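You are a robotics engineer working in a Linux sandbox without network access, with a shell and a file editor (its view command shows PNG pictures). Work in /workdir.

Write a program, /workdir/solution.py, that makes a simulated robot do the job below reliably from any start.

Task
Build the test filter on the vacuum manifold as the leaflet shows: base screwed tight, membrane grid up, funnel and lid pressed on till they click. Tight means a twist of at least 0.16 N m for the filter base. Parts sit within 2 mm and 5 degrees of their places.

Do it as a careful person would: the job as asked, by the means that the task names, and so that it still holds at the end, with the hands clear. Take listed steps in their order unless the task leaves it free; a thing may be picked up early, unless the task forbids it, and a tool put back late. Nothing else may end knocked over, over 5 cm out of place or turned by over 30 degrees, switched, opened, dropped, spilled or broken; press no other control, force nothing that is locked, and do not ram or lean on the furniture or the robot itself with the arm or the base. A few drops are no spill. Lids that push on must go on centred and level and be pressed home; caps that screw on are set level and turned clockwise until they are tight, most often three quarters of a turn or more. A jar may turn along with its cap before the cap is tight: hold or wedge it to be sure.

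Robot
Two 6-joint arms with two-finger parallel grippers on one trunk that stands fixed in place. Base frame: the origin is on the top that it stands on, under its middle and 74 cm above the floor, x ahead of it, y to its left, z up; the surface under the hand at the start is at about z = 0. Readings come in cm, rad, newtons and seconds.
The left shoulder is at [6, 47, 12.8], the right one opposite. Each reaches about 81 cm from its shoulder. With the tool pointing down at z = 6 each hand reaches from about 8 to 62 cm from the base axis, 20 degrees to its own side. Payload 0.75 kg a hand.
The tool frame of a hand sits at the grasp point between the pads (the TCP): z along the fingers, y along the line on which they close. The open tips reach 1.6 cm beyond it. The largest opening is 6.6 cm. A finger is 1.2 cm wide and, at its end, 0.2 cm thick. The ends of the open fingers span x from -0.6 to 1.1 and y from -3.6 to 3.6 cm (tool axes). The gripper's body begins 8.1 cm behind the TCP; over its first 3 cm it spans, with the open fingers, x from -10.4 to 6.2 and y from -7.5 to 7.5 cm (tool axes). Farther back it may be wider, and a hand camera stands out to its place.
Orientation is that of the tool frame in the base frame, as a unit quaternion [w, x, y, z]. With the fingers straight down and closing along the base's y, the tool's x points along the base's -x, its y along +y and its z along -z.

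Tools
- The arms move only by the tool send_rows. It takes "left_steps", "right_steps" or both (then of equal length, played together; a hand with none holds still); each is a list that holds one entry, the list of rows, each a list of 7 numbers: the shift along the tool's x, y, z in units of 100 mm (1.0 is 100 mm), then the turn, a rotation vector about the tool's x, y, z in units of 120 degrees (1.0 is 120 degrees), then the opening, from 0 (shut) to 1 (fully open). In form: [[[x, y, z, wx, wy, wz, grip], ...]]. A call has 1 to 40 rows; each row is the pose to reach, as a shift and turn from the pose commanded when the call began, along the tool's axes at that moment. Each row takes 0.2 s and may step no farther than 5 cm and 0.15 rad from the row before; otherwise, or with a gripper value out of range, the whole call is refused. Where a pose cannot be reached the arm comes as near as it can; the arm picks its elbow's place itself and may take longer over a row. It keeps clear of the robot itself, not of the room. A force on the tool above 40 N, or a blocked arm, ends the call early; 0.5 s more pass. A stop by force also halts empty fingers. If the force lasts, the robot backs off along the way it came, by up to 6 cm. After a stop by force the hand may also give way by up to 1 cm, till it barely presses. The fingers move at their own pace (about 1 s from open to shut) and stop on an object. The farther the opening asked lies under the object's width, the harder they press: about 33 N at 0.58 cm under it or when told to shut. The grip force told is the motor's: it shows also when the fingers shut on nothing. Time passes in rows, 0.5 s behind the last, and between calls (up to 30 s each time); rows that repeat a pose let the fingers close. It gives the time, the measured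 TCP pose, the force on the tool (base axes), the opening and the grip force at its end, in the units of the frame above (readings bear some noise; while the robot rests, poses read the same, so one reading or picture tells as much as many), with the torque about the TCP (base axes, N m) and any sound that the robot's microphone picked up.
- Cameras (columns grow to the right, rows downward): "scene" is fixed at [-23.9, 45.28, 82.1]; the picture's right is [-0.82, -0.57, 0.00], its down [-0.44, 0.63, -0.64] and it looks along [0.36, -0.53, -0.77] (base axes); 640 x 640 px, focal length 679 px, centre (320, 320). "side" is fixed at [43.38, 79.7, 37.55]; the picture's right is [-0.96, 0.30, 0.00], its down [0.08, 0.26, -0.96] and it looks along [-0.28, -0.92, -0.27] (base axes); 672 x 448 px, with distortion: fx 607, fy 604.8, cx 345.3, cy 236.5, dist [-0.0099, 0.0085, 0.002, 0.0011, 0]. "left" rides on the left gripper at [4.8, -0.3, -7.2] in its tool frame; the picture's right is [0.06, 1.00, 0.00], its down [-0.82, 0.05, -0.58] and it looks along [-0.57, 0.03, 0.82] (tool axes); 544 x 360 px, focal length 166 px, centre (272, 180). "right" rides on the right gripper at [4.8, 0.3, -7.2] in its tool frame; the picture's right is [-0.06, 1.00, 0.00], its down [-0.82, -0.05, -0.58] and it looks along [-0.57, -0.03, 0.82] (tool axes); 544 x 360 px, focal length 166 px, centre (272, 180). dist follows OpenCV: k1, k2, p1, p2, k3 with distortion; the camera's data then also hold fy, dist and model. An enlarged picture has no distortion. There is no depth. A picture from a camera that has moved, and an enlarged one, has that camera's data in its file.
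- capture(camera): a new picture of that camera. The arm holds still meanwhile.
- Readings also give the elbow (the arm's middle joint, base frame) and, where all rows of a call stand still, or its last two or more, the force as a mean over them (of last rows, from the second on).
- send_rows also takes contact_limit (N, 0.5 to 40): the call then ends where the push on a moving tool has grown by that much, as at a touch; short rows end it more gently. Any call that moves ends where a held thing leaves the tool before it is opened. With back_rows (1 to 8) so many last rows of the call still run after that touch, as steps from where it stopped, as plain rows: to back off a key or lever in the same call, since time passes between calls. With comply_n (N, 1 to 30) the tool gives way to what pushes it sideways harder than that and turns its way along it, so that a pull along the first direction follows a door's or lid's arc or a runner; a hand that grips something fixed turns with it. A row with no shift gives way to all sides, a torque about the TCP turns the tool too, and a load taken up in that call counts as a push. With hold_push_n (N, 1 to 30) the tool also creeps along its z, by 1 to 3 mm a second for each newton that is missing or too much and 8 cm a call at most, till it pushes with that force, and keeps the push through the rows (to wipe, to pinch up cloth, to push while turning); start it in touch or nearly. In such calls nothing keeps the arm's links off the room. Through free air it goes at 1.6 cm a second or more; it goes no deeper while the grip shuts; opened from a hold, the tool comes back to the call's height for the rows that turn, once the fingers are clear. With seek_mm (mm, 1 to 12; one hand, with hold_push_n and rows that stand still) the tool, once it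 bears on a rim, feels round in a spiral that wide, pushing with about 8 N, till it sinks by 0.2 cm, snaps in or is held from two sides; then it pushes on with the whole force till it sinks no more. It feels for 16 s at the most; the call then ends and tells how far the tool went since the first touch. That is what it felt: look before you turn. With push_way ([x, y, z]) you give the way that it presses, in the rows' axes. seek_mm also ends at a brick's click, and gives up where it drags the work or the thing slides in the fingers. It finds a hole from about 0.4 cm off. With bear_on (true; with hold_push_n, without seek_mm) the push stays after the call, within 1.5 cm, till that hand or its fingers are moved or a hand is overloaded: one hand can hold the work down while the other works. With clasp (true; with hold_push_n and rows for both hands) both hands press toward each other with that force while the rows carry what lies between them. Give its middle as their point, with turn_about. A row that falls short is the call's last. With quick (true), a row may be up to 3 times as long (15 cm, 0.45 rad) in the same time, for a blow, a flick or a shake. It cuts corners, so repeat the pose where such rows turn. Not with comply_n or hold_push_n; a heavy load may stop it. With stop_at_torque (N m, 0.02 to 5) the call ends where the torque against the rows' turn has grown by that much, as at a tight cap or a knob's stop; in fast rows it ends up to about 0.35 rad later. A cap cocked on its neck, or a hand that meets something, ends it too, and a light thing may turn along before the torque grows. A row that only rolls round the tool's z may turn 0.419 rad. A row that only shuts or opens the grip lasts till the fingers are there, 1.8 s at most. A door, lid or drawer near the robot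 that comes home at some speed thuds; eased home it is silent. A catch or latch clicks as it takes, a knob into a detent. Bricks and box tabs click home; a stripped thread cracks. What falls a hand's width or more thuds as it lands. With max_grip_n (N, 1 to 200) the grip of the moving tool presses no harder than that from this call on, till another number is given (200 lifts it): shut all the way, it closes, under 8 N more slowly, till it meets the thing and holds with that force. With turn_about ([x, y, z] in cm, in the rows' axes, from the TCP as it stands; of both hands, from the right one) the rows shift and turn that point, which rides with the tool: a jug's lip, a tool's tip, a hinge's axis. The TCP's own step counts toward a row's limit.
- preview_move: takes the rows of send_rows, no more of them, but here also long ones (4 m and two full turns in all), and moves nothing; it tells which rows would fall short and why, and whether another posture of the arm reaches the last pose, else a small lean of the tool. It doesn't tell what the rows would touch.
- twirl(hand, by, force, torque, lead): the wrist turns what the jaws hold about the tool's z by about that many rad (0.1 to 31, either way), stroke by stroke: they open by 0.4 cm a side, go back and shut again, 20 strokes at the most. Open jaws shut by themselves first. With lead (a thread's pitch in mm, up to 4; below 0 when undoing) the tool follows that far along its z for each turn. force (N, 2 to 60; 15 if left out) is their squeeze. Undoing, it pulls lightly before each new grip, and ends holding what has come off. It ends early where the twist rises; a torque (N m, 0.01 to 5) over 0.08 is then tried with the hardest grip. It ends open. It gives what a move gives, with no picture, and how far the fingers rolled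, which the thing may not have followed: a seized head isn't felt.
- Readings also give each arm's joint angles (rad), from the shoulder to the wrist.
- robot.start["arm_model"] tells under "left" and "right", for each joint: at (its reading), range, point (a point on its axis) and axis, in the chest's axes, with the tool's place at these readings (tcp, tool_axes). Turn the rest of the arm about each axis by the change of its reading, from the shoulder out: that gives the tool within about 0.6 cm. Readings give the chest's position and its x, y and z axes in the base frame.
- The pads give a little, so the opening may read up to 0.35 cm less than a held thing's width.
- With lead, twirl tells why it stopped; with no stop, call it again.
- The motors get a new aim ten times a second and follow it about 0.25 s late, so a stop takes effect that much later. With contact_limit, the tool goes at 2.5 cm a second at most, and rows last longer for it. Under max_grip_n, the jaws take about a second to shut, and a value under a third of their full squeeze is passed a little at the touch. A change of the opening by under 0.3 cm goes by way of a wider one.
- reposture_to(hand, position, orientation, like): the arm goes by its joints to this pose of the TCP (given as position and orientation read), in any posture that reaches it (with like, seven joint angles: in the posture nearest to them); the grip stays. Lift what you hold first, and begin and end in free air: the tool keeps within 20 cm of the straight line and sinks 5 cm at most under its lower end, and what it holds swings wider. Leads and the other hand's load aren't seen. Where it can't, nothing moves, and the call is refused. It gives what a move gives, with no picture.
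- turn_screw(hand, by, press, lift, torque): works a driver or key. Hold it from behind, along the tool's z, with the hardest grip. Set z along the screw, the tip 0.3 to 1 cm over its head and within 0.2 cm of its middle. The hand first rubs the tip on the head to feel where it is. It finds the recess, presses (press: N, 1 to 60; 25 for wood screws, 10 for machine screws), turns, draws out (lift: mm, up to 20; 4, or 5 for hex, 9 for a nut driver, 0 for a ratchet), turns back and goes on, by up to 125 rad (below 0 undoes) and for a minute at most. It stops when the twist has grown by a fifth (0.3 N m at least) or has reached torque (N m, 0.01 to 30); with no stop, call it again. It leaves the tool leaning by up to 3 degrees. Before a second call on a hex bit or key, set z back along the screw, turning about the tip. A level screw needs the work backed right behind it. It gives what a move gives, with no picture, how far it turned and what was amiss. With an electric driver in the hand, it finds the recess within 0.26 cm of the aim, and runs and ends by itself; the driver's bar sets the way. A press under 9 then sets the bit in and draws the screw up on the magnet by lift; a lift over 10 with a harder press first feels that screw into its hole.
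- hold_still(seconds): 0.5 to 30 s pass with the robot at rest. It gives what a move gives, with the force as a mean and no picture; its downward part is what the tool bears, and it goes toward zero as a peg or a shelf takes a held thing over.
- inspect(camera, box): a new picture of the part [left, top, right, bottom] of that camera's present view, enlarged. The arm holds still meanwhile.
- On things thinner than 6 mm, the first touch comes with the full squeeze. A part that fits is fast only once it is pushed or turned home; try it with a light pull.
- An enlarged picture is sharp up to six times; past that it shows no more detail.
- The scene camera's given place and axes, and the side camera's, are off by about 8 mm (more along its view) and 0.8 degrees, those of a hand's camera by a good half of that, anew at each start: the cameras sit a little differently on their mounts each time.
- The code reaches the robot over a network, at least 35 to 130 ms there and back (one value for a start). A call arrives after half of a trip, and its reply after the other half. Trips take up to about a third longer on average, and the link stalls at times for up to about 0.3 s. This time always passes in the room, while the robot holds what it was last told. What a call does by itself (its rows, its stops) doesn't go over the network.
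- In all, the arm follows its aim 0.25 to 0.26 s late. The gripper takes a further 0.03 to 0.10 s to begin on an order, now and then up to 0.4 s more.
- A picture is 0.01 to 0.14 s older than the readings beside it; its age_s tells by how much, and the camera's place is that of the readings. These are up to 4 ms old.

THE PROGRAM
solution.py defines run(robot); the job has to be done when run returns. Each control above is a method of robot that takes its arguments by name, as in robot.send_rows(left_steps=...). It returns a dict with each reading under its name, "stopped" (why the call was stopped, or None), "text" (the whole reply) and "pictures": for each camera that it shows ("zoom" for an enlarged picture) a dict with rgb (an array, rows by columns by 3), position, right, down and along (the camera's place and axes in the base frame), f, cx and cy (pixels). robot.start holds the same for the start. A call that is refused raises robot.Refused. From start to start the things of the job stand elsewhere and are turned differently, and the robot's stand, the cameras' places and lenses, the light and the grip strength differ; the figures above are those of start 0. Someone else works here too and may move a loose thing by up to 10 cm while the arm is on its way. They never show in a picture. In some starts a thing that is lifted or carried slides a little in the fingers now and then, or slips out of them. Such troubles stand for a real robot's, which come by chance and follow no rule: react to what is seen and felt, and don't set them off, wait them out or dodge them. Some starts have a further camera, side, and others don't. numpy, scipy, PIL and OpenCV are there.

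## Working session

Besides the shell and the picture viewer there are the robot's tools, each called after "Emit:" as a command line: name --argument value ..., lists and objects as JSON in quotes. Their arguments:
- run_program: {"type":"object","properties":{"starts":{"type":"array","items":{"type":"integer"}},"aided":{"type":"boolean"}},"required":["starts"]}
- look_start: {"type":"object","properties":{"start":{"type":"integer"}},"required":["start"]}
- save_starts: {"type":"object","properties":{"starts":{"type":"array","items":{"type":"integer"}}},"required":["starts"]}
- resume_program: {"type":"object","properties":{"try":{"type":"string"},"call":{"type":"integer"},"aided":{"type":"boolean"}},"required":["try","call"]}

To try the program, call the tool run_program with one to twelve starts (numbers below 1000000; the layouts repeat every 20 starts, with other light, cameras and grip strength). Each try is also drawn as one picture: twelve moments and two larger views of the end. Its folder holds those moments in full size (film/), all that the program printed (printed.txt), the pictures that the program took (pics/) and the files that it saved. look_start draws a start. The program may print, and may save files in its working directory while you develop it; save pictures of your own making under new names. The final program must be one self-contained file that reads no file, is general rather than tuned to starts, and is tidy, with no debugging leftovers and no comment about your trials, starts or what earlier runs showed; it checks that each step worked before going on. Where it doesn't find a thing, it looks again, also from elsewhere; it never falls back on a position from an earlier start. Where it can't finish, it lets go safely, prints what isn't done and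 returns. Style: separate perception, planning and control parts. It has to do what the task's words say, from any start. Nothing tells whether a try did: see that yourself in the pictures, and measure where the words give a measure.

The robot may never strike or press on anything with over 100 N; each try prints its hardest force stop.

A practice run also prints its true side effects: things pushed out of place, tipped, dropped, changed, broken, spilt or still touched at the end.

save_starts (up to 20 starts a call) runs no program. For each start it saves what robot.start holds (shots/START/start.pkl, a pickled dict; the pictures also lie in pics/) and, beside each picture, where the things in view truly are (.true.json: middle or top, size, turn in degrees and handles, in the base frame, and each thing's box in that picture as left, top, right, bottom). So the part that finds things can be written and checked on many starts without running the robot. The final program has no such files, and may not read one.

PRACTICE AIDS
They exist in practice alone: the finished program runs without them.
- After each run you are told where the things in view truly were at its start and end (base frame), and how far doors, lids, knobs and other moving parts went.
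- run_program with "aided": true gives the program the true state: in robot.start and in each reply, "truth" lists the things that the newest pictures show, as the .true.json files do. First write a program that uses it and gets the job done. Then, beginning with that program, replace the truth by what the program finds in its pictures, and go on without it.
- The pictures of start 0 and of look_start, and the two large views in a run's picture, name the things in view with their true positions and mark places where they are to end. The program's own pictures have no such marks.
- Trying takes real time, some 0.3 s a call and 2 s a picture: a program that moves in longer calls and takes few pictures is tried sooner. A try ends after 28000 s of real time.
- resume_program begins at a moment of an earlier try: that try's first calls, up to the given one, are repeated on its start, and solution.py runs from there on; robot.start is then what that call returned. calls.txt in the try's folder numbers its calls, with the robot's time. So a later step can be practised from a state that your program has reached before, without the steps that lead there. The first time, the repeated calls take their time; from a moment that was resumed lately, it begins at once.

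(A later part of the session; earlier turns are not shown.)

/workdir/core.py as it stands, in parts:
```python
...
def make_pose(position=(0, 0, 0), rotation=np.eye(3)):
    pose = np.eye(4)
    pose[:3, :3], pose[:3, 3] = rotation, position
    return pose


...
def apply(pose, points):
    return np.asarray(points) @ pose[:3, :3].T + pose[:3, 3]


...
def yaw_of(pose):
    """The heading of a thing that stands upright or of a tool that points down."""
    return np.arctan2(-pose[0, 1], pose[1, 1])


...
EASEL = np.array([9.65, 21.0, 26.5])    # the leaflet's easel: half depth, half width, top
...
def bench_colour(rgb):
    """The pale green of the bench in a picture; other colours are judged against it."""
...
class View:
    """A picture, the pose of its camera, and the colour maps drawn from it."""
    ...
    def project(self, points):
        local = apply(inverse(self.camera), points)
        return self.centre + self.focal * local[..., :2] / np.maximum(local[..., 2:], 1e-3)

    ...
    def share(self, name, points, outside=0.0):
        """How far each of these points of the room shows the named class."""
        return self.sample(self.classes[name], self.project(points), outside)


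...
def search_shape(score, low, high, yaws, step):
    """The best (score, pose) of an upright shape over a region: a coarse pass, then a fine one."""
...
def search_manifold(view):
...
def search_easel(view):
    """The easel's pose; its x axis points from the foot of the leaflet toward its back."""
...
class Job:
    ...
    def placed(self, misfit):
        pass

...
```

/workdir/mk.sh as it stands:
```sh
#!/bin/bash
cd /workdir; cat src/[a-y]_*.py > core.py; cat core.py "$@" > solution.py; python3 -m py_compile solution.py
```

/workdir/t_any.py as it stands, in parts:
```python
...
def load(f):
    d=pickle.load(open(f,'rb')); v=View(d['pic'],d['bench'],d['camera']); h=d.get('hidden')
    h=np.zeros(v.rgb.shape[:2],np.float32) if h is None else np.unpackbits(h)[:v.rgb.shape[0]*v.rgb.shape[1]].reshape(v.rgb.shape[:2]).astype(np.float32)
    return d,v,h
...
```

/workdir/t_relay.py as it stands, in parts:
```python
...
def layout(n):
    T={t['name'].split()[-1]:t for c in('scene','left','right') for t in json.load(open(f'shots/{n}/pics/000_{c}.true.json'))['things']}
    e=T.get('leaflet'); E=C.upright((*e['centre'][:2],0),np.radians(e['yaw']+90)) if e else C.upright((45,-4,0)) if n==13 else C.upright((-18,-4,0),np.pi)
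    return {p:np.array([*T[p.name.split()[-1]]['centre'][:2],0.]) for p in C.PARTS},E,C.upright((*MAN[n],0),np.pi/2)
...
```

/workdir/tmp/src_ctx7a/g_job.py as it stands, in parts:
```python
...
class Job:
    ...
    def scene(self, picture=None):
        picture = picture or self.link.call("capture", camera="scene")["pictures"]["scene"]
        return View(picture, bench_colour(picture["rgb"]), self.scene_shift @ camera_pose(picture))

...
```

```bash
cd /workdir; sed -n 260,490p src/g_job.py; cat dev.py hooks.py lg ed.py
```

```text
            raise Trouble("something is in the way")
        bench.loose.append(part)
        bench.poses[part] = self.load.pose
        self.release()

    def let_go(self):
        if self.load and self.load.resting:
            self.release()
        elif self.load:
            self.put_down()

    # ---- building ---------------------------------------------------------------------

    def take(self, part):
        """Gets a good hold on the part with the building arm, wherever it is."""
        if not self.load and part not in self.bench.loose:
            pose = self.find_on_stack(part)
            if pose is None:
                self.bench.loose.append(part)
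            else:
                return self.grasp(self.builder, part, pose, 0, plain_hold(part))
        for _ in range(4):
            if not self.load:
                self.pick_up(part)
            if self.load.arm is self.builder and lean(self.load.hold) < 0.07:
                return
            self.put_down()
        raise Trouble("the building arm gets no level hold on it")

    def misfit(self):
        """The carried part's pose, as seen from its seat."""
        self.measure_hold()
        return inverse(self.measure_seat(self.load.part)) @ self.load.pose

    def has_entered(self):
        misfit = self.misfit()
        return np.hypot(*misfit[:2, 3]) < 0.3 and misfit[2, 3] < self.load.part.entry - 0.12

    def set_on(self):
        """Lowers the carried part, centred and level, into its seat."""
        load, arm, part = self.load, self.load.arm, self.load.part

        def aim():
            # Low over the base, the disc's mirroring side cannot be told from the recess.
            if part is not DISC or load.pose[2, 3] > self.bench.seat(part)[2, 3] + 1.0:
                self.measure_hold()
            return tool_pose(self.measure_seat(part) @ make_pose(UP * part.entry), 0, load.hold)

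        if aside(load.pose, self.bench.seat(part)) > 1.5:
            self.lift(0)
            self.clear_away(arm)
            self.travel(arm, tool_pose(self.bench.seat(part) @ make_pose(UP * (part.entry + 3)), 0, load.hold))
            self.measure_seat(part, 2.0)
        elif part in PUSHED_IN and self.has_entered():
            return
        else:
            self.lift(1.5)
        goal = arm.guide(aim, (1.0, 0.25), 0.05)
        arm.settle(raised(goal, -part.lead), 0.13 if part in PUSHED_IN else 0.08, 0.12, 0.2, 0.9)
        if part in PUSHED_IN:
            arm.push(3)
            if not self.has_entered():
                arm.push(4, seek_mm=3)
                if not self.has_entered():
                    raise Trouble("it has not entered its seat")
        elif aside(arm.pose, aim()) > 0.25:
            raise Trouble("it has strayed from its seat")
        load.resting = True

    def regrip(self, yaw):
        """Takes a new, centred grip on the base at this heading."""
        arm = self.builder
        arm.grip(OPENING)
        arm.roll(yaw_of(arm.pose) - yaw, 0.3)
        goal = tool_pose(self.bench.seat(BASE), yaw, plain_hold(BASE))
        arm.settle(over(goal, arm.pose, arm.pose[2, 3] - goal[2, 3]), 0.2, 0.5)
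        arm.grip(0)
        if arm.width < BASE.grip[0] - 0.8:
            raise Trouble("it is not in the fingers as it was")

    def stroke(self, way):
        """Turns the base clockwise (1) or back (-1) with a new grip; tells how far it has gone."""
        arm = self.builder
        self.regrip(way * SWING)
        start = yaw_of(arm.pose)
        arm.roll(2 * way * SWING, 0.07, stop_at_torque=TIGHT if way > 0 else 3 * TIGHT)
        return abs(yaw_of(arm.pose) - start)

    def screw_tight(self):
        """Screws the base down till a new stroke is stopped at once; takes it off again if it has jammed."""
        self.builder.roll(SWING, 0.07, stop_at_torque=TIGHT)
        for strokes in range(1, 17):
            if self.stroke(1) < 0.4:
                break
        else:
            self.regrip(0)
            raise Trouble("it does not get tight")
        self.regrip(0)
        if self.misfit()[2, 3] > 0.35:
            for _ in range(strokes):
                self.stroke(-1)
            self.regrip(0)
            self.lift(1.5)
            raise Trouble("it has jammed on its thread")

    def press_funnel(self, snaps):
        """Presses the gripped funnel harder and harder, till so many snap fits are fast."""
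        for force in PUSHES:
            if self.link.snaps < snaps:
                self.builder.push(force)

    def press_lid(self):
        """Presses on the lid's knob with the shut fingers, till it clicks."""
        arm, pose, clicks = self.builder, self.check_place(LID, 0.45), self.link.clicks
        arm.grip(0)
        arm.settle(tool_pose(pose, 0, pointing_down((0.1, 0, LID.height + TIP + 0.8), 0)), 0.1, 0.25)
        swung = 0.0
        while self.link.clicks == clicks and arm.force[2] < 25 and swung < 0.2:
            arm.swing(0.014)
            swung += 0.014
        arm.swing(-swung - 0.08)
        arm.grip(OPENING)

    def refasten_funnel(self):
        """Grips the funnel under the lid and presses it home again."""
        arm, pose = self.builder, self.check_place(LID, 0.45)
        yaw, snaps = bearing(arm.hand, pose[:3, 3]), self.link.snaps
        arm.grip(OPENING)
        arm.follow([pointing_down(arm.pose[:3, 3], yaw)])
        self.grasp(arm, CAPPED, arm.measure_part(LID, pose, 0.7, 0.1, 1.2).pose, yaw, plain_hold(CAPPED))
        self.press_funnel(snaps + 1)
        self.release()

    def close_lid(self, lid):
        """Presses the lid on. That may tear the funnel loose, which is heard as a pop."""
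        self.let_go()
        for press in (self.press_lid, self.refasten_funnel):
            if self.link.snaps < 2:
                press()
        self.check_place(lid)
        if self.link.snaps < 2:
            raise Trouble("it has not clicked")

    def check_place(self, part, proud=0.2):
        """Looks that the part sits centred and level, and at most so far proud of its seat; gives its pose."""
        pose = self.find_on_stack(part)
        if pose is None:
            raise Trouble("it is not on its seat")
        misfit = inverse(self.bench.seat(part)) @ pose
        self.placed(misfit)
        if np.hypot(*misfit[:2, 3]) > 0.22 or not -0.3 < misfit[2, 3] < proud or tilt_of(misfit) > 0.085:
            raise Trouble("it does not sit right")
        return pose

    def placed(self, misfit):
        pass

    def install(self, part):
        self.take(part)
        self.set_on()
        if part is BASE:
            self.screw_tight()
        elif part is FUNNEL:
            self.press_funnel(1)
        self.release()
        self.check_place(part, 0.45 if part is LID else 0.2)
        if part is FUNNEL and self.link.snaps < 1:
            raise Trouble("it has not clicked")

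    def recover(self, part):
        """After a step has failed: notes a lost part, and draws empty fingers back from the bench."""
        if self.load:
            arm = self.load.arm
            arm.grip(0)
            if arm.width > part.grip[0] - 0.8:
                return
            self.load = None
            if aside(arm.pose, self.bench.manifold) > 6:
                self.bench.loose.append(part)
        for arm in self.arms.values():
            if arm.opening < 0.5 or arm.pose[2, 3] < 12:
                arm.grip(OPENING)
                arm.settle(raised(arm.pose, 3), 0.3, 0.6)
                arm.follow([raised(arm.pose, 3)])
                self.survey(arm, part)

    def persist(self, step, part):
        """Tries a step till it has worked; every third time it begins with empty hands."""
        for attempt in range(ATTEMPTS):
            try:
                if attempt % 3 == 0:
                    self.let_go()
                return step(part)
            except Trouble as trouble:
                print(f"{part.name}: {trouble}")
                self.recover(part)
        raise Trouble(f"the {part.name} could not be fitted")

    def build(self):
        self.prepare()
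        for part in PARTS:
            self.persist(self.install, part)
            if part is LID:
                self.persist(self.close_lid, part)
            self.bench.built.append(part)
            self.bench.stops = []

    def finish(self):
        """Lets go of what is carried, and parks both arms."""
        self.let_go()
        self.clear_away()


def run(robot):
    job = Job(robot)
    for stage in (job.build, job.finish):
        try:
            stage()
        except Trouble as trouble:
            print(f"Stopped: {trouble}.")
    missing = [part.name for part in PARTS if part not in job.bench.built]
    print(f"Not done: {', '.join(missing)}." if missing else "The filter is built.")
"""dev-only hooks: logs every call and saves every fit with an overlay"""
import pickle, cv2, numpy as np, os, sys, time
np.set_printoptions(precision=2, suppress=True, linewidth=170)
OUT=open('log.txt','a'); N=[0]; CALL=[0]; TRUTH={}
def pr(*a): print(f'[{CALL[0]}]',*a,file=OUT,flush=True)
def tr(part):
    t=TRUTH.get(part.name.split()[-1]); return '' if t is None else f"T{t['centre'][:2]} z{t['foot_top_z'][0]} tilt{t['tilt']} yaw{t['yaw']}"
KEYS=('position','orientation','ft_force','mean force','ft_torque','width','grip_force','joint angles','elbow')
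LIMIT=[1500]
class Abort(Exception): pass
class Spy:
    def __init__(s,r): s._r=r; s.start=r.start; s.Refused=r.Refused; s._t(r.start)
    def _t(s,r):
        for t in r.get('truth') or []: TRUTH[t['name'].split()[-1]]=t
    def __getattr__(s,n):
        def f(**k):
            if CALL[0]>LIMIT[0]: raise Abort()
            r=getattr(s._r,n)(**k); CALL[0]+=1; s._t(r)
            ex=[l for l in r['text'].split('\n') if not l.startswith(('time','chest','left joints','right joints','every row','stops so far','stopped')) and not l.split(':')[0].endswith(KEYS)]
            o={a:b for a,b in k.items() if 'steps' not in a and a not in('contact_limit','push_way')}
            if n=='preview_move':
                if ex: pr('preview',ex[0][22:100])
            elif n in('inspect','capture'):
                if 'heard' in r['text']: pr(n,[l for l in ex if 'heard' in l])
            else:
                h='left' if 'left_steps' in k or k.get('hand')=='left' else 'right'
                if ex or r['stopped'] or o: pr('CALL',n if n!='send_rows' else '',o or '',('STOP '+r['stopped']) if r['stopped'] else '',[e[:120] for e in ex] or '',*[r.get(f'{h}_{x}','') for x in('position','ft_force','ft_torque','width')])
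                else: pr('      .',h[0],len(k[h+'_steps'][0]),*[r.get(f'{h}_{x}','') for x in('position','ft_force','ft_torque','width')])
            return r
        return f
def overlay(G,view,cs,F,hidden):
    img=cv2.resize(view.rgb[:,:,::-1],None,fx=2,fy=2,interpolation=cv2.INTER_CUBIC)
    for c in cs:
        U=view.project(G['apply'](F.pose,c.points)); H=view.sample(hidden,U) if hidden is not None else 0*U[:,0]
        for u,h in zip(U,H):
            if np.all(abs(u)<1e4): cv2.circle(img,tuple(int(x) for x in np.round(((u+0.5)*2-0.5)*16)),36,(255,255,0) if h>.5 else (0,0,255),-1,cv2.LINE_AA,4)
    cv2.putText(img,f"{F.support:.2f} {F.count} t{np.degrees(G['tilt_of'](F.pose)):.0f}",(5,90),0,1.5,(0,255,255),3); return img
def hook(G):
    fit=G['fit_shape']
    def fit_shape(view,shape,guess,shift,tilt,search=0.0,hidden=None,**k):
        F=fit(view,shape,guess,shift,tilt,search,hidden,**k); N[0]+=1; fr=sys._getframe(1); part=fr.f_locals.get('part')
        what=part.name.split()[-1] if part else fr.f_code.co_name.split('_')[-1]
        name=f'f{N[0]:03d}_{what}_{fr.f_back.f_code.co_name}'
        img=overlay(G,view,shape(G['apply'](G['inverse'](F.pose),view.camera[:3,3])),F,hidden); cv2.imwrite(name+'.jpg',img,[cv2.IMWRITE_JPEG_QUALITY,80])
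        arm=fr.f_locals.get('self')
        pickle.dump(dict(pic=view.picture,bench=view.bench,camera=view.camera,guess=guess,pose=F.pose,hidden=None if hidden is None else np.packbits(hidden>.5),args=(shift,tilt,search),truth=dict(TRUTH),call=CALL[0],support=F.support,tool=getattr(arm,'pose',None),hand=getattr(arm,'name',None),width=getattr(arm,'width',None)),open(name+'.pk','wb'))
        pr('  ',name,f'sup {F.support:.2f} n {F.count}','pos',F.pose[:3,3],'d',F.pose[:3,3]-guess[:3,3],'tilt',np.degrees(G['turn_between'](G['UP'],F.pose[:3,2]))[:2].round(1),tr(part) if part else '')
        return F
    G['fit_shape']=fit_shape
    anyw=G['fit_any_way_up']
    def fit_any(view,part,spot,hidden):
        F=anyw(view,part,spot,hidden); N[0]+=1; name=f'f{N[0]:03d}_{part.name.split()[-1]}_any'
        img=overlay(G,view,G['solid_contours'](part,G['apply'](G['inverse'](F.pose),view.camera[:3,3])),F,hidden); cv2.imwrite(name+'.jpg',img,[cv2.IMWRITE_JPEG_QUALITY,80])
        pickle.dump(dict(pic=view.picture,bench=view.bench,camera=view.camera,spot=spot,pose=F.pose,hidden=np.packbits(hidden>.5),truth=dict(TRUTH),call=CALL[0],support=F.support),open(name+'.pk','wb'))
        pr('  ',name,f'sup {F.support:.2f} n {F.count}','mid',G['apply'](F.pose,G['UP']*part.height/2),'tilt %.0f'%np.degrees(G['tilt_of'](F.pose)),tr(part)); return F
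    G['fit_any_way_up']=fit_any
    init=G['View'].__init__
    def vinit(s,picture,bench,camera=None): init(s,picture,bench,camera); s.picture=picture; s.bench=bench
    G['View'].__init__=vinit
    def wrap(cls,name,after=None,before=None):
        f=getattr(G.get(cls),name,None)
        if f is None: return
        def g(s,*a,**k):
            c=CALL[0]
            if before: before(s,*a,**k)
            try: r=f(s,*a,**k)
            except G['Trouble'] as t:
                if not getattr(t,'seen',0): t.seen=1; pr('!!!',name,t)
                raise
            if after: after(s,r,CALL[0]-c,*a,**k)
            return r
        setattr(G[cls],name,g)
    deg=lambda P:np.degrees(P[:2,2]).round(1)
    wrap('Arm','settle',lambda s,r,n,goal,*a,**k:pr('   settle',n,'err mm',(G['offset'](goal,s.pose)[:3]*10).round(1),'deg %.1f'%np.degrees(np.linalg.norm(G['offset'](goal,s.pose)[3:]))))
    cur=[None]
    def begin(s,p): cur[0]=p; pr('=====',p.name,tr(p))
    wrap('Job','install',before=begin)
    wrap('Job','go_over',lambda s,r,n,arm,part,spot,*a:pr('over',arm.hand,spot[:3,3],r and 'yaw %.0f lean %.0f'%(np.degrees(r[0]),np.degrees(G['lean'](r[1]))),n,'calls'))
    wrap('Job','measure_hold',lambda s,r,n,*a,**k:pr('   hold',G['inverse'](s.load.hold)[:3,3],deg(G['inverse'](s.load.hold)),s.load.arm.width))
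    wrap('Job','misfit',lambda s,r,n,*a:pr('misfit',r[:3,3],deg(r),tr(s.load.part)))
    wrap('Job','placed',lambda s,r,n,m:pr('PLACED',m[:3,3],deg(m),'snaps',s.link.snaps,tr(cur[0])))
    wrap('Job','survey',lambda s,r,n,eye,*a,**k:pr('seen',eye.name,r,n,{p.name.split()[-1]:x[:2,3].round(1).tolist() for p,x in s.bench.poses.items()}))
    wrap('Job','prepare',lambda s,r,n:pr('SITE',s.bench.site[:2,3],s.bench.manifold[:2,3],'shift',(s.scene.camera-s.scene.mount)[:2,3]))
    for n in('stroke','put_down','set_on','recover','grasp','release','press_lid','refasten_funnel','finish'): wrap('Job',n,before=lambda s,*a,n=n,**k:pr(n))
    run=G['run']
    def run2(robot):
        t=time.time(); c=time.process_time()
        try: run(Spy(robot))
        except Abort: print('DEV ABORT')
        finally: pr('END real %.0f cpu %.0f'%(time.time()-t,time.process_time()-c))
    G['run']=run2


import sys; sys.path.insert(0,'/workdir')
import dev; dev.hook(globals())
#!/bin/bash
# brief log: ./lg runs/NNN_startS [extra-regex]
grep -aE "=====|!!!|PLACED|heard|STOP|END|put_down|twirl|${2:-zzzz}" $1/log.txt | cut -c1-${W:-170}
def sub(p,a,b,n=1):
    p='/workdir/'+p; s=open(p).read(); assert s.count(a)>=1,(p,a); open(p,'w').write(s.replace(a,b) if n==0 else s.replace(a,b,n))
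def between(p,a,b,new):
    p='/workdir/'+p; s=open(p).read(); i=s.index(a); j=s.index(b,i) if b else len(s); open(p,'w').write(s[:i]+new+s[j:])
A,B,C,D,E,F,G=['src/'+x+'.py' for x in 'a_base b_shapes c_view d_fit e_plan f_arm g_job'.split()]
```

```bash
cd /workdir; ls runs/030_start128 | head -30; ls runs/030_start128/pics | head; cat t_relay.py | head -40; cat t_relay2.py
```

```text
calls.txt
f001_calibrate_prepare.jpg
f001_calibrate_prepare.pk
f002_calibrate_prepare.jpg
f002_calibrate_prepare.pk
f003_manifold_prepare.jpg
f003_manifold_prepare.pk
f004_disc_identify.jpg
f004_disc_identify.pk
f005_ring_identify.jpg
f005_ring_identify.pk
f006_ring_identify.jpg
f006_ring_identify.pk
f007_funnel_identify.jpg
f007_funnel_identify.pk
f008_lid_identify.jpg
f008_lid_identify.pk
f009_base_identify.jpg
f009_base_identify.pk
f010_disc_identify.jpg
f010_disc_identify.pk
f011_ring_identify.jpg
f011_ring_identify.pk
f012_funnel_identify.jpg
f012_funnel_identify.pk
f013_base_identify.jpg
f013_base_identify.pk
f014_disc_identify.jpg
f014_disc_identify.pk
f015_ring_identify.jpg
000_left.json
000_left.png
000_right.json
000_right.png
000_scene.json
000_scene.png
000_side.json
000_side.png
003_left.json
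003_left.png
import pickle,json,numpy as np,core as C
np.set_printoptions(precision=0,suppress=True)
MAN={0:(18,-5),1:(18,-5),2:(11.8,5),3:(18,5),4:(18,5),5:(18,5),6:(18,-5),7:(11.8,5),8:(18,-5),9:(18,-5),10:(18,-5),11:(18,5),12:(11.8,5),13:(18,5),14:(18,-5),15:(18,-5),16:(18,-5),17:(11.8,5),18:(18,-5),19:(11.8,-5)}
def layout(n):
    T={t['name'].split()[-1]:t for c in('scene','left','right') for t in json.load(open(f'shots/{n}/pics/000_{c}.true.json'))['things']}
    e=T.get('leaflet'); E=C.upright((*e['centre'][:2],0),np.radians(e['yaw']+90)) if e else C.upright((45,-4,0)) if n==13 else C.upright((-18,-4,0),np.pi)
    return {p:np.array([*T[p.name.split()[-1]]['centre'][:2],0.]) for p in C.PARTS},E,C.upright((*MAN[n],0),np.pi/2)
if __name__=='__main__':
  for n in range(20):
    S,E,M=layout(n); b='left' if M[1,3]>0 else 'right'; o='right' if b=='left' else 'left'; top=9; out=[]
    for p in C.PARTS:
        s=S.pop(p); B=C.robot_blocks()+C.easel_blocks(E)+C.manifold_blocks(M,top)+[C.Block(C.upright(x),q.radius,q.height) for q,x in S.items()]
        room=lambda h,s:max([C.clearances(B,[C.raised(C.tool_pose(C.upright(s),y,H),z) for z in(0,4,8)],C.gripper_points(6.6)).min() for _,y,H in C.stance_choices(h,s,[C.plain_hold(p)],B)[:4]]+[-9])
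        if C.ceiling(b,s)>p.height+6: out.append(f'{p.name.split()[-1][:4]} ok {room(b,s):.1f}')
        else:
            f=C.free_spots(p,{b,o},B)
            out.append(f'{p.name.split()[-1][:4]} {room(o,s):.1f} R'+(f'{f[0][:2]} low {C.distances(B,f[0])-p.radius:.1f} {room(o,f[0]):.1f}/{room(b,f[0]):.1f}' if f else 'NONE'))
        top=p.seat+p.height
    print(n,b[0],' | '.join(out))
import numpy as np, core as C
from t_relay import layout
np.set_printoptions(precision=0,suppress=True)
for n in range(20):
    S,E,M=layout(n); b='left' if M[1,3]>0 else 'right'; o='right' if b=='left' else 'left'; out=[]; built=[]
    for p in C.PARTS:
        s=S.pop(p); B=C.robot_blocks()+C.easel_blocks(E)+C.manifold_blocks(M,built)+[C.part_block(q,C.upright(x)) for q,x in S.items()]
        def room(h,s):
            ch=C.stance_choices(h,C.upright(s),[C.plain_hold(p)],B,[])
            return '%.1f(%d)'%(max([C.stance_room(C.tool_pose(C.upright(s),*c),B) for c in ch[:4]]+[-9]),len(ch))
        sp=C.spare_reach(b,p,s)
        if sp>0: out.append(f'{p.name.split()[-1][:4]} ok{sp:.0f}' if sp<3 else '')
        else:
            f=C.free_spots(p,{b,o},B)
            out.append(f'{p.name.split()[-1][:4]} R'+(f'{f[0][:2]} n{len(f)} low {C.distances(B,f[0])-p.radius:.1f} sp {C.spare_reach(b,p,f[0]):.1f} {room(o,f[0])}/{room(b,f[0])}' if f else 'NONE'))
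        built.append(p)
    print(n,b[0],' | '.join(x for x in out if x))
```

View /workdir/runs/030_start128/film.png

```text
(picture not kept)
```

```bash
cd /workdir; ./mk.sh hooks.py; cat runs/030_start128/calls.txt | head -14; cat > /tmp/t128.py <<'E'
import sys; sys.path.insert(0,'/workdir')
import numpy as np, core as C, json, cv2, glob
np.set_printoptions(precision=2,suppress=True)
d='/workdir/runs/030_start128/pics/'
def pic(n):
    j=json.load(open(d+n+'.json')); j['rgb']=cv2.imread(d+n+'.png')[:,:,::-1].copy(); return j
print(sorted(glob.glob(d+'*scene.png'))[:3])
p0=pic('000_scene'); p=pic(sorted(glob.glob(d+'*scene.png'))[1].split('/')[-1][:-4])
print({k:v for k,v in p.items() if k!='rgb'})
v=C.View(p,C.bench_colour(p0['rgb']))
e=C.search_easel(v); m=C.search_manifold(v); print(e[:3,3],np.degrees(C.yaw_of(e)),m[:3,3])
E
python3 /tmp/t128.py
```

```text
1 0.9 s send_rows
2 3.6 s send_rows
3 3.7 s capture
4 3.8 s inspect
5 5.5 s send_rows
6 6.5 s send_rows
7 7.9 s send_rows
8 8.0 s capture
9 8.1 s inspect
10 9.7 s send_rows
11 9.8 s capture
12 10.2 s preview_move
13 13.4 s send_rows
14 13.5 s capture
['/workdir/runs/030_start128/pics/000_scene.png', '/workdir/runs/030_start128/pics/012_scene.png', '/workdir/runs/030_start128/pics/024_scene.png']
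{'position': [-62.31, -116.71, 114.07], 'right': [0.8139, -0.581, 0.0], 'down': [-0.3399, -0.4762, -0.811], 'along': [0.4712, 0.6601, -0.5851], 'f': 879.2, 'cx': 320.0, 'cy': 320.0, 'age_s': 0.047}
[26.88  2.38  0.  ] -33.74999999999999 [13.8 -8.2  0. ]
```

```bash
cd /workdir; cat >> /tmp/t128.py <<'E'
img=cv2.resize(p['rgb'][:,:,::-1],None,fx=1.5,fy=1.5)
def face(E): return C.apply(E,[(-9.65,-21,0),(-9.65,21,0),(8.7,21,26.5),(8.7,-21,26.5)])
cv2.polylines(img,[(v.project(face(e))*1.5).astype(np.int32)],True,(0,0,255),1)
from t_relay import layout
E=layout(8)[1]; print(E[:3,3],np.degrees(C.yaw_of(E)))
cv2.polylines(img,[(v.project(face(C.make_pose((-4.65,-3.07,0))@E))*1.5).astype(np.int32)],True,(255,0,0),1)
pap=cv2.resize((np.dstack([v.classes['paper'],v.classes['bench'],v.classes['steel']])*255).astype(np.uint8),None,fx=1.5,fy=1.5)
cv2.imwrite('/tmp/e.png',np.hstack([img,pap]))
E
python3 /tmp/t128.py | tail -1
```

```text
[39.  2.  0.] 2.0
```

View /tmp/e.png

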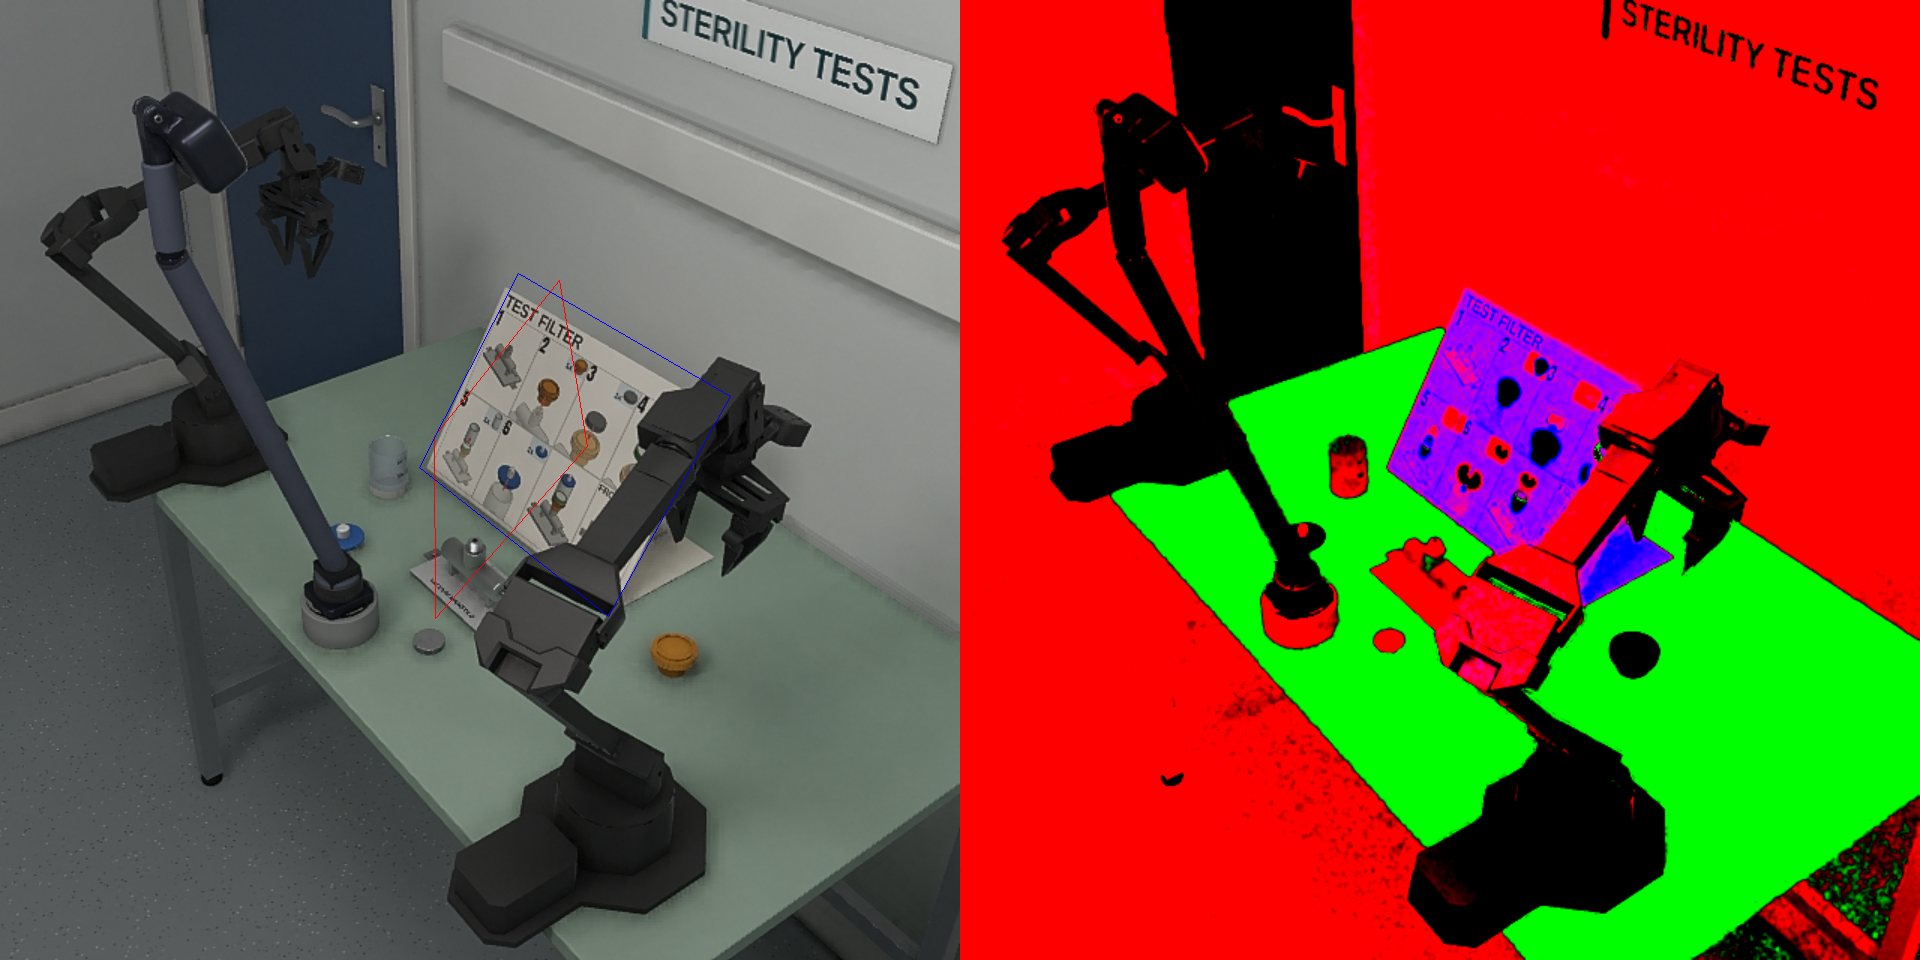

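```bash
cd /workdir; cat > t_easel.py <<'E'
import sys; sys.path.insert(0,'/workdir')
import numpy as np, core as C, json, cv2, glob, re, pickle
from t_relay import layout
np.set_printoptions(precision=1,suppress=True)
def pic(f):
    j=json.load(open(f[:-4]+'.json')); j['rgb']=cv2.imread(f)[:,:,::-1].copy(); return j
def cases(lo=21):
  for r in sorted(glob.glob('runs/0*_start*')):
    if int(r[5:8])<lo: continue
    n=int(r.split('start')[1]); fs=sorted(glob.glob(r+'/pics/*scene.png'))
    if len(fs)<2: continue
    yield r,n,fs
if __name__=='__main__':
  for r,n,fs in cases():
    p0,p=pic(fs[0]),pic(fs[1]); v=C.View(p,C.bench_colour(p0['rgb']))
    e=C.search_easel(v); m=C.search_manifold(v); S,E,M=layout(n%20)
    sh=M[:3,3]-m[:3,3]; err=e[:3,3]+sh-E[:3,3]; dy=(np.degrees(C.yaw_of(e)-C.yaw_of(E))+180)%360-180
    print(r,n%20,'true',E[:2,3],'%.0f'%np.degrees(C.yaw_of(E)),'shift',sh[:2],'err',err[:2],'%.0f'%dy,'<<<' if np.hypot(*err[:2])>3 or abs(dy)>6 else '')
E
python3 t_easel.py > /tmp/easel.txt; wc -l /tmp/easel.txt; grep '<<<' /tmp/easel.txt; awk '{print $2,$4,$5,$6,$7}' /tmp/easel.txt | sort -n -u
```

```text
54 /tmp/easel.txt
runs/025_start65 5 true [47.2 -4. ] -6 shift [ 1.  -0.6] err [-0.9  5.8] -20 <<<
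runs/025_start77 17 true [-18.  -4.] 180 shift [-0.2 -0.8] err [ 6.6 10.1] 35 <<<
runs/025_start79 19 true [-18.  -4.] 180 shift [ 3.6 -0. ] err [-19.6  44.6] 15 <<<
runs/028_start97 17 true [-18.  -4.] 180 shift [ 1.8 -0.2] err [ 5.6 11. ] 35 <<<
runs/028_start99 19 true [-18.  -4.] 180 shift [ 1.8 -1.6] err [-2.7 -4.6] -1 <<<
runs/029_start102 2 true [-18.  -4.] 180 shift [-0.2 -0.8] err [-0.6  4.8] 5 <<<
runs/029_start107 7 true [-18.  -4.] 180 shift [-1.6  2.4] err [ 0.7 -3.6] 1 <<<
runs/029_start114 14 true [ 46.3 -11.5] 3 shift [-1.6  0.6] err [0.4 8.8] -3 <<<
runs/029_start117 17 true [-18.  -4.] 180 shift [-0.6  1.2] err [8.4 7.2] 34 <<<
runs/030_start111 11 true [50.1  8.3] 2 shift [ 0.2 -0. ] err [-0.1 -8.2] 8 <<<
runs/030_start122 2 true [-18.  -4.] 180 shift [ 1.2 -5.2] err [-7.  28.2] 26 <<<
runs/030_start127 7 true [-18.  -4.] 180 shift [ 0.2 -2. ] err [  0.2 -21.1] -10 <<<
runs/030_start128 8 true [39.1  2. ] 2 shift [4.2 3.2] err [-8.   3.6] -36 <<<
runs/030_start133 13 true [45. -4.] -0 shift [-0.6  0.2] err [1.5 6.6] -9 <<<
runs/030_start134 14 true [ 46.3 -11.5] 3 shift [-0.8 -0.4] err [-0.3  9.7] -3 <<<
0 [51.2 -4.2] 1 shift
1 [ 43.5 -14.8] -13
2 [-18. -4.] 180 shift
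3 [48.9 -1.4] 1 shift
4 [41.8 -1.8] 2 shift
5 [47.2 -4. ] -6
6 [ 43.6 -18.9] -1
7 [-18. -4.] 180 shift
8 [39.1 2. ] 2
9 [ 42.8 -15.9] -0
10 [ 38.5 -11.5] -14
11 [50.1 8.3] 2 shift
12 [-18. -4.] 180 shift
13 [45. -4.] -0 shift
14 [ 46.3 -11.5] 3
15 [43.3 6.9] 11 shift
16 [ 43.9 -14.9] 3
17 [-18. -4.] 180 shift
18 [36.4 -1.8] -9 shift
19 [-18. -4.] 180 shift
```

```bash
cd /workdir; cat > t_easel2.py <<'E'
from t_easel import *
from core import *
def search_easel2(views):
    def face(rises, sides):
        return np.array([(EASEL[0] * (1.9 * r - 1), EASEL[1] * s, EASEL[2] * r) for r in rises for s in sides])
    inner = np.vstack([face((0.04, 0.3, 0.6, 0.93), np.linspace(-0.95, 0.95, 7))])
    before = np.array([(-EASEL[0] - 1.2, EASEL[1] * s, 0) for s in np.linspace(-1, 1, 9)])
    outer = np.vstack([before, face((0.02, 0.1, 0.5, 0.9), (-1.07, 1.07)), face([1.08], np.linspace(-1,1,5))])
    for v in views: v.classes['leaf']=v.classes['paper']-v.classes['bench']
    def score(placed):
        a,b=placed(inner),placed(outer)
        return sum(v.share("leaf", a).mean(-1) - v.share("leaf", b).mean(-1) for v in views)
    yaws = np.radians(np.arange(-30, 31, 5))
    return max(search_shape(score, (25, -40), (65, 40), yaws, 1.5),
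               search_shape(score, (-45, -40), (-5, 40), yaws + np.pi, 1.5), key=lambda found: found[0])
for r,n,fs in cases():
    p0,p=pic(fs[0]),pic(fs[1]); b=C.bench_colour(p0['rgb']); v=C.View(p,b)
    m=C.search_manifold(v); S,E,M=layout(n%20); sh=M[:3,3]-m[:3,3]
    out=[]
    for views in ([v],[v,C.View(p0,b)]):
        s,e=search_easel2(views)
        err=e[:3,3]+sh-E[:3,3]; dy=(np.degrees(C.yaw_of(e)-C.yaw_of(E))+180)%360-180
        out+=['%.2f'%s,err[:2],'%.0f'%dy,'<<<' if np.hypot(*err[:2])>3 or abs(dy)>6 else '']
    print(r,n%20,'true',E[:2,3],*out,flush=True)
E
time python3 t_easel2.py > /tmp/easel2.txt; sort -k2 -n /tmp/easel2.txt | cut -c6-
```

```text
026_start80 0 true [51.2 -4.2] 1.38 [-0.6 -0.4] -1  2.58 [-0.6 -0.4] -1 
028_start100 0 true [51.2 -4.2] 1.23 [ 0.6 -1.4] 2  2.24 [ 0.6 -1.4] 2 
029_start100 0 true [51.2 -4.2] 1.23 [ 0.6 -1.4] 2  2.25 [ 0.6 -1.4] 2 
025_start61 1 true [ 43.5 -14.8] 1.36 [ 0. -0.] 0  2.54 [-0.4 -0. ] 0 
026_start81 1 true [ 43.5 -14.8] 1.55 [-0.1 -0.4] 0  2.92 [-0.1 -0. ] 0 
028_start101 1 true [ 43.5 -14.8] 1.38 [-0.4  0. ] 3  2.55 [-0.8  0.8] 2 
029_start121 1 true [ 43.5 -14.8] 1.26 [-0.4  0.3] 2  2.43 [-0.4  0.3] 2 
025_start62 2 true [-18.  -4.] 1.00 [1.6 2.5] 7 <<< 1.97 [-0.6  1.4] 0 
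026_start82 2 true [-18.  -4.] 1.06 [0.6 0.9] 0  2.09 [0.6 0.9] 0 
027_start82 2 true [-18.  -4.] 1.16 [0.4 0.3] 0  2.19 [0.4 0.3] 0 
029_start102 2 true [-18.  -4.] 0.97 [0.9 3.3] 9 <<< 1.94 [0.9 3.3] 9 <<<
030_start122 2 true [-18.  -4.] 0.78 [2.  3.8] 6 <<< 1.68 [0.5 1.9] 1 
028_start83 3 true [48.9 -1.4] 1.21 [-0.3 -0.3] 0  2.38 [-0.3 -0.3] 0 
030_start123 3 true [48.9 -1.4] 1.46 [-0.7  0.1] 0  2.91 [-0.7  0.1] 0 
025_start64 4 true [41.8 -1.8] 1.32 [0.1 0.2] 3  2.65 [0.1 0.2] 3 
028_start84 4 true [41.8 -1.8] 1.40 [-0.3  0.1] 0  2.73 [-0.3  0.1] 0 
030_start124 4 true [41.8 -1.8] 1.35 [-0.5  0.1] 2  2.61 [-0.5  0.9] 2 
025_start65 5 true [47.2 -4. ] 0.85 [-4.7  3.9] -24 <<< 1.71 [-0.9  0.1] -0 
029_start105 5 true [47.2 -4. ] 1.34 [-1.  -0.2] -0  2.56 [-1.  -0.2] -0 
030_start125 5 true [47.2 -4. ] 1.41 [-0.  -0.4] -2  2.59 [-0.  -0.4] -2 
025_start66 6 true [ 43.6 -18.9] 1.43 [-0.6 -0.1] 1  2.69 [-0.6 -0.1] 1 
027_start86 6 true [ 43.6 -18.9] 1.25 [-0.4 -0.3] -0  2.24 [-0.4 -0.3] -0 
028_start106 6 true [ 43.6 -18.9] 1.37 [-0.6  0.2] 1  2.62 [-0.6  0.2] 1 
030_start126 6 true [ 43.6 -18.9] 1.16 [-0.2 -0.9] -2  2.09 [-0.2 -0.2] -2 
029_start107 7 true [-18.  -4.] 1.27 [ 1.  -3.6] 0 <<< 1.99 [ 1.  -3.6] 0 <<<
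030_start127 7 true [-18.  -4.] 0.56 [10.3 -8. ] -10 <<< 1.15 [10.  -8.8] -8 <<<
028_start88 8 true [39.1  2. ] 1.39 [-0.3 -0.7] 2  2.72 [-0.7 -0.7] 0 
030_start128 8 true [39.1  2. ] 1.07 [1.  0.2] 7 <<< 2.07 [-0.9 -0.6] 0 
025_start69 9 true [ 42.8 -15.9] 1.36 [-0.7  0.4] -1  2.66 [-0.3  0.4] 0 
029_start109 9 true [ 42.8 -15.9] 1.32 [-0.7  0.6] 0  2.58 [-0.7  0.6] 0 
030_start109 9 true [ 42.8 -15.9] 1.32 [-0.7  0.6] 0  2.58 [-0.7  0.6] 0 
025_start70 10 true [ 38.5 -11.5] 1.19 [-0.1 -0.1] 2  2.14 [-0.1 -0.5] 2 
028_start90 10 true [ 38.5 -11.5] 1.36 [0.2 1.1] -1  2.70 [0.2 1.1] -1 
030_start130 10 true [ 38.5 -11.5] 1.12 [ 0.1 -0.1] 0  2.13 [ 0.1 -0.1] 0 
030_start111 11 true [50.1  8.3] 1.04 [-0.1 -7.1] -1 <<< 2.22 [-0.1 -0.3] 0 
025_start72 12 true [-18.  -4.] 1.11 [0.3 2.3] 4  2.22 [0.3 2.3] 4 
029_start112 12 true [-18.  -4.] 1.19 [0.4 0.1] 4  2.43 [0.4 1.2] 4 
025_start73 13 true [45. -4.] 1.41 [1.7 2.3] -2  2.82 [1.7 2.3] -2 
026_start93 13 true [45. -4.] 1.25 [0.8 1.4] -4  2.48 [0.8 1.4] -4 
028_start93 13 true [45. -4.] 1.24 [1.2 0.8] -2  2.48 [1.2 0.8] -2 
030_start133 13 true [45. -4.] 1.08 [1.5 6.6] -8 <<< 2.20 [1.2 3.6] -8 <<<
029_start114 14 true [ 46.3 -11.5] 1.11 [-0.  -0.5] 1  2.13 [-0.  -0.5] -0 
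030_start134 14 true [ 46.3 -11.5] 1.07 [-0.3 -0. ] 1  2.30 [-0.3 -0. ] 1 
029_start115 15 true [43.3  6.9] 1.26 [ 0.3 -0.2] -2  2.47 [ 0.3 -0.2] -2 
025_start76 16 true [ 43.9 -14.9] 1.45 [-0.1  0.5] -3  2.91 [-0.1  0.5] -3 
026_start96 16 true [ 43.9 -14.9] 1.23 [-0.8 -0.4] 3  2.43 [-0.8 -0.4] 3 
028_start96 16 true [ 43.9 -14.9] 1.21 [-0.8 -0.4] 3  2.41 [-0.8 -0.4] 3 
029_start96 16 true [ 43.9 -14.9] 1.21 [-0.8 -0.4] 3  2.41 [-0.8 -0.4] 3 
025_start77 17 true [-18.  -4.] 0.74 [0.2 6.3] 7 <<< 1.64 [-0.9  4.8] -1 <<<
028_start97 17 true [-18.  -4.] 0.80 [5.2 9.5] 34 <<< 1.75 [-1.6  5.4] -2 <<<
029_start117 17 true [-18.  -4.] 0.86 [-2.1  4.9] -5 <<< 1.63 [-0.6  5.7] 0 <<<
028_start98 18 true [36.4 -1.8] 1.39 [-0.5  0.6] 0  2.70 [-0.1  0.6] 3 
025_start79 19 true [-18.  -4.] 0.65 [1.  5.6] 6 <<< 1.27 [5.9 6.7] 0 <<<
028_start99 19 true [-18.  -4.] 1.15 [-1.9  1.4] 2  1.88 [-1.9  1.4] 2 
real	0m21.278s
user	0m21.299s
sys	0m0.172s
```

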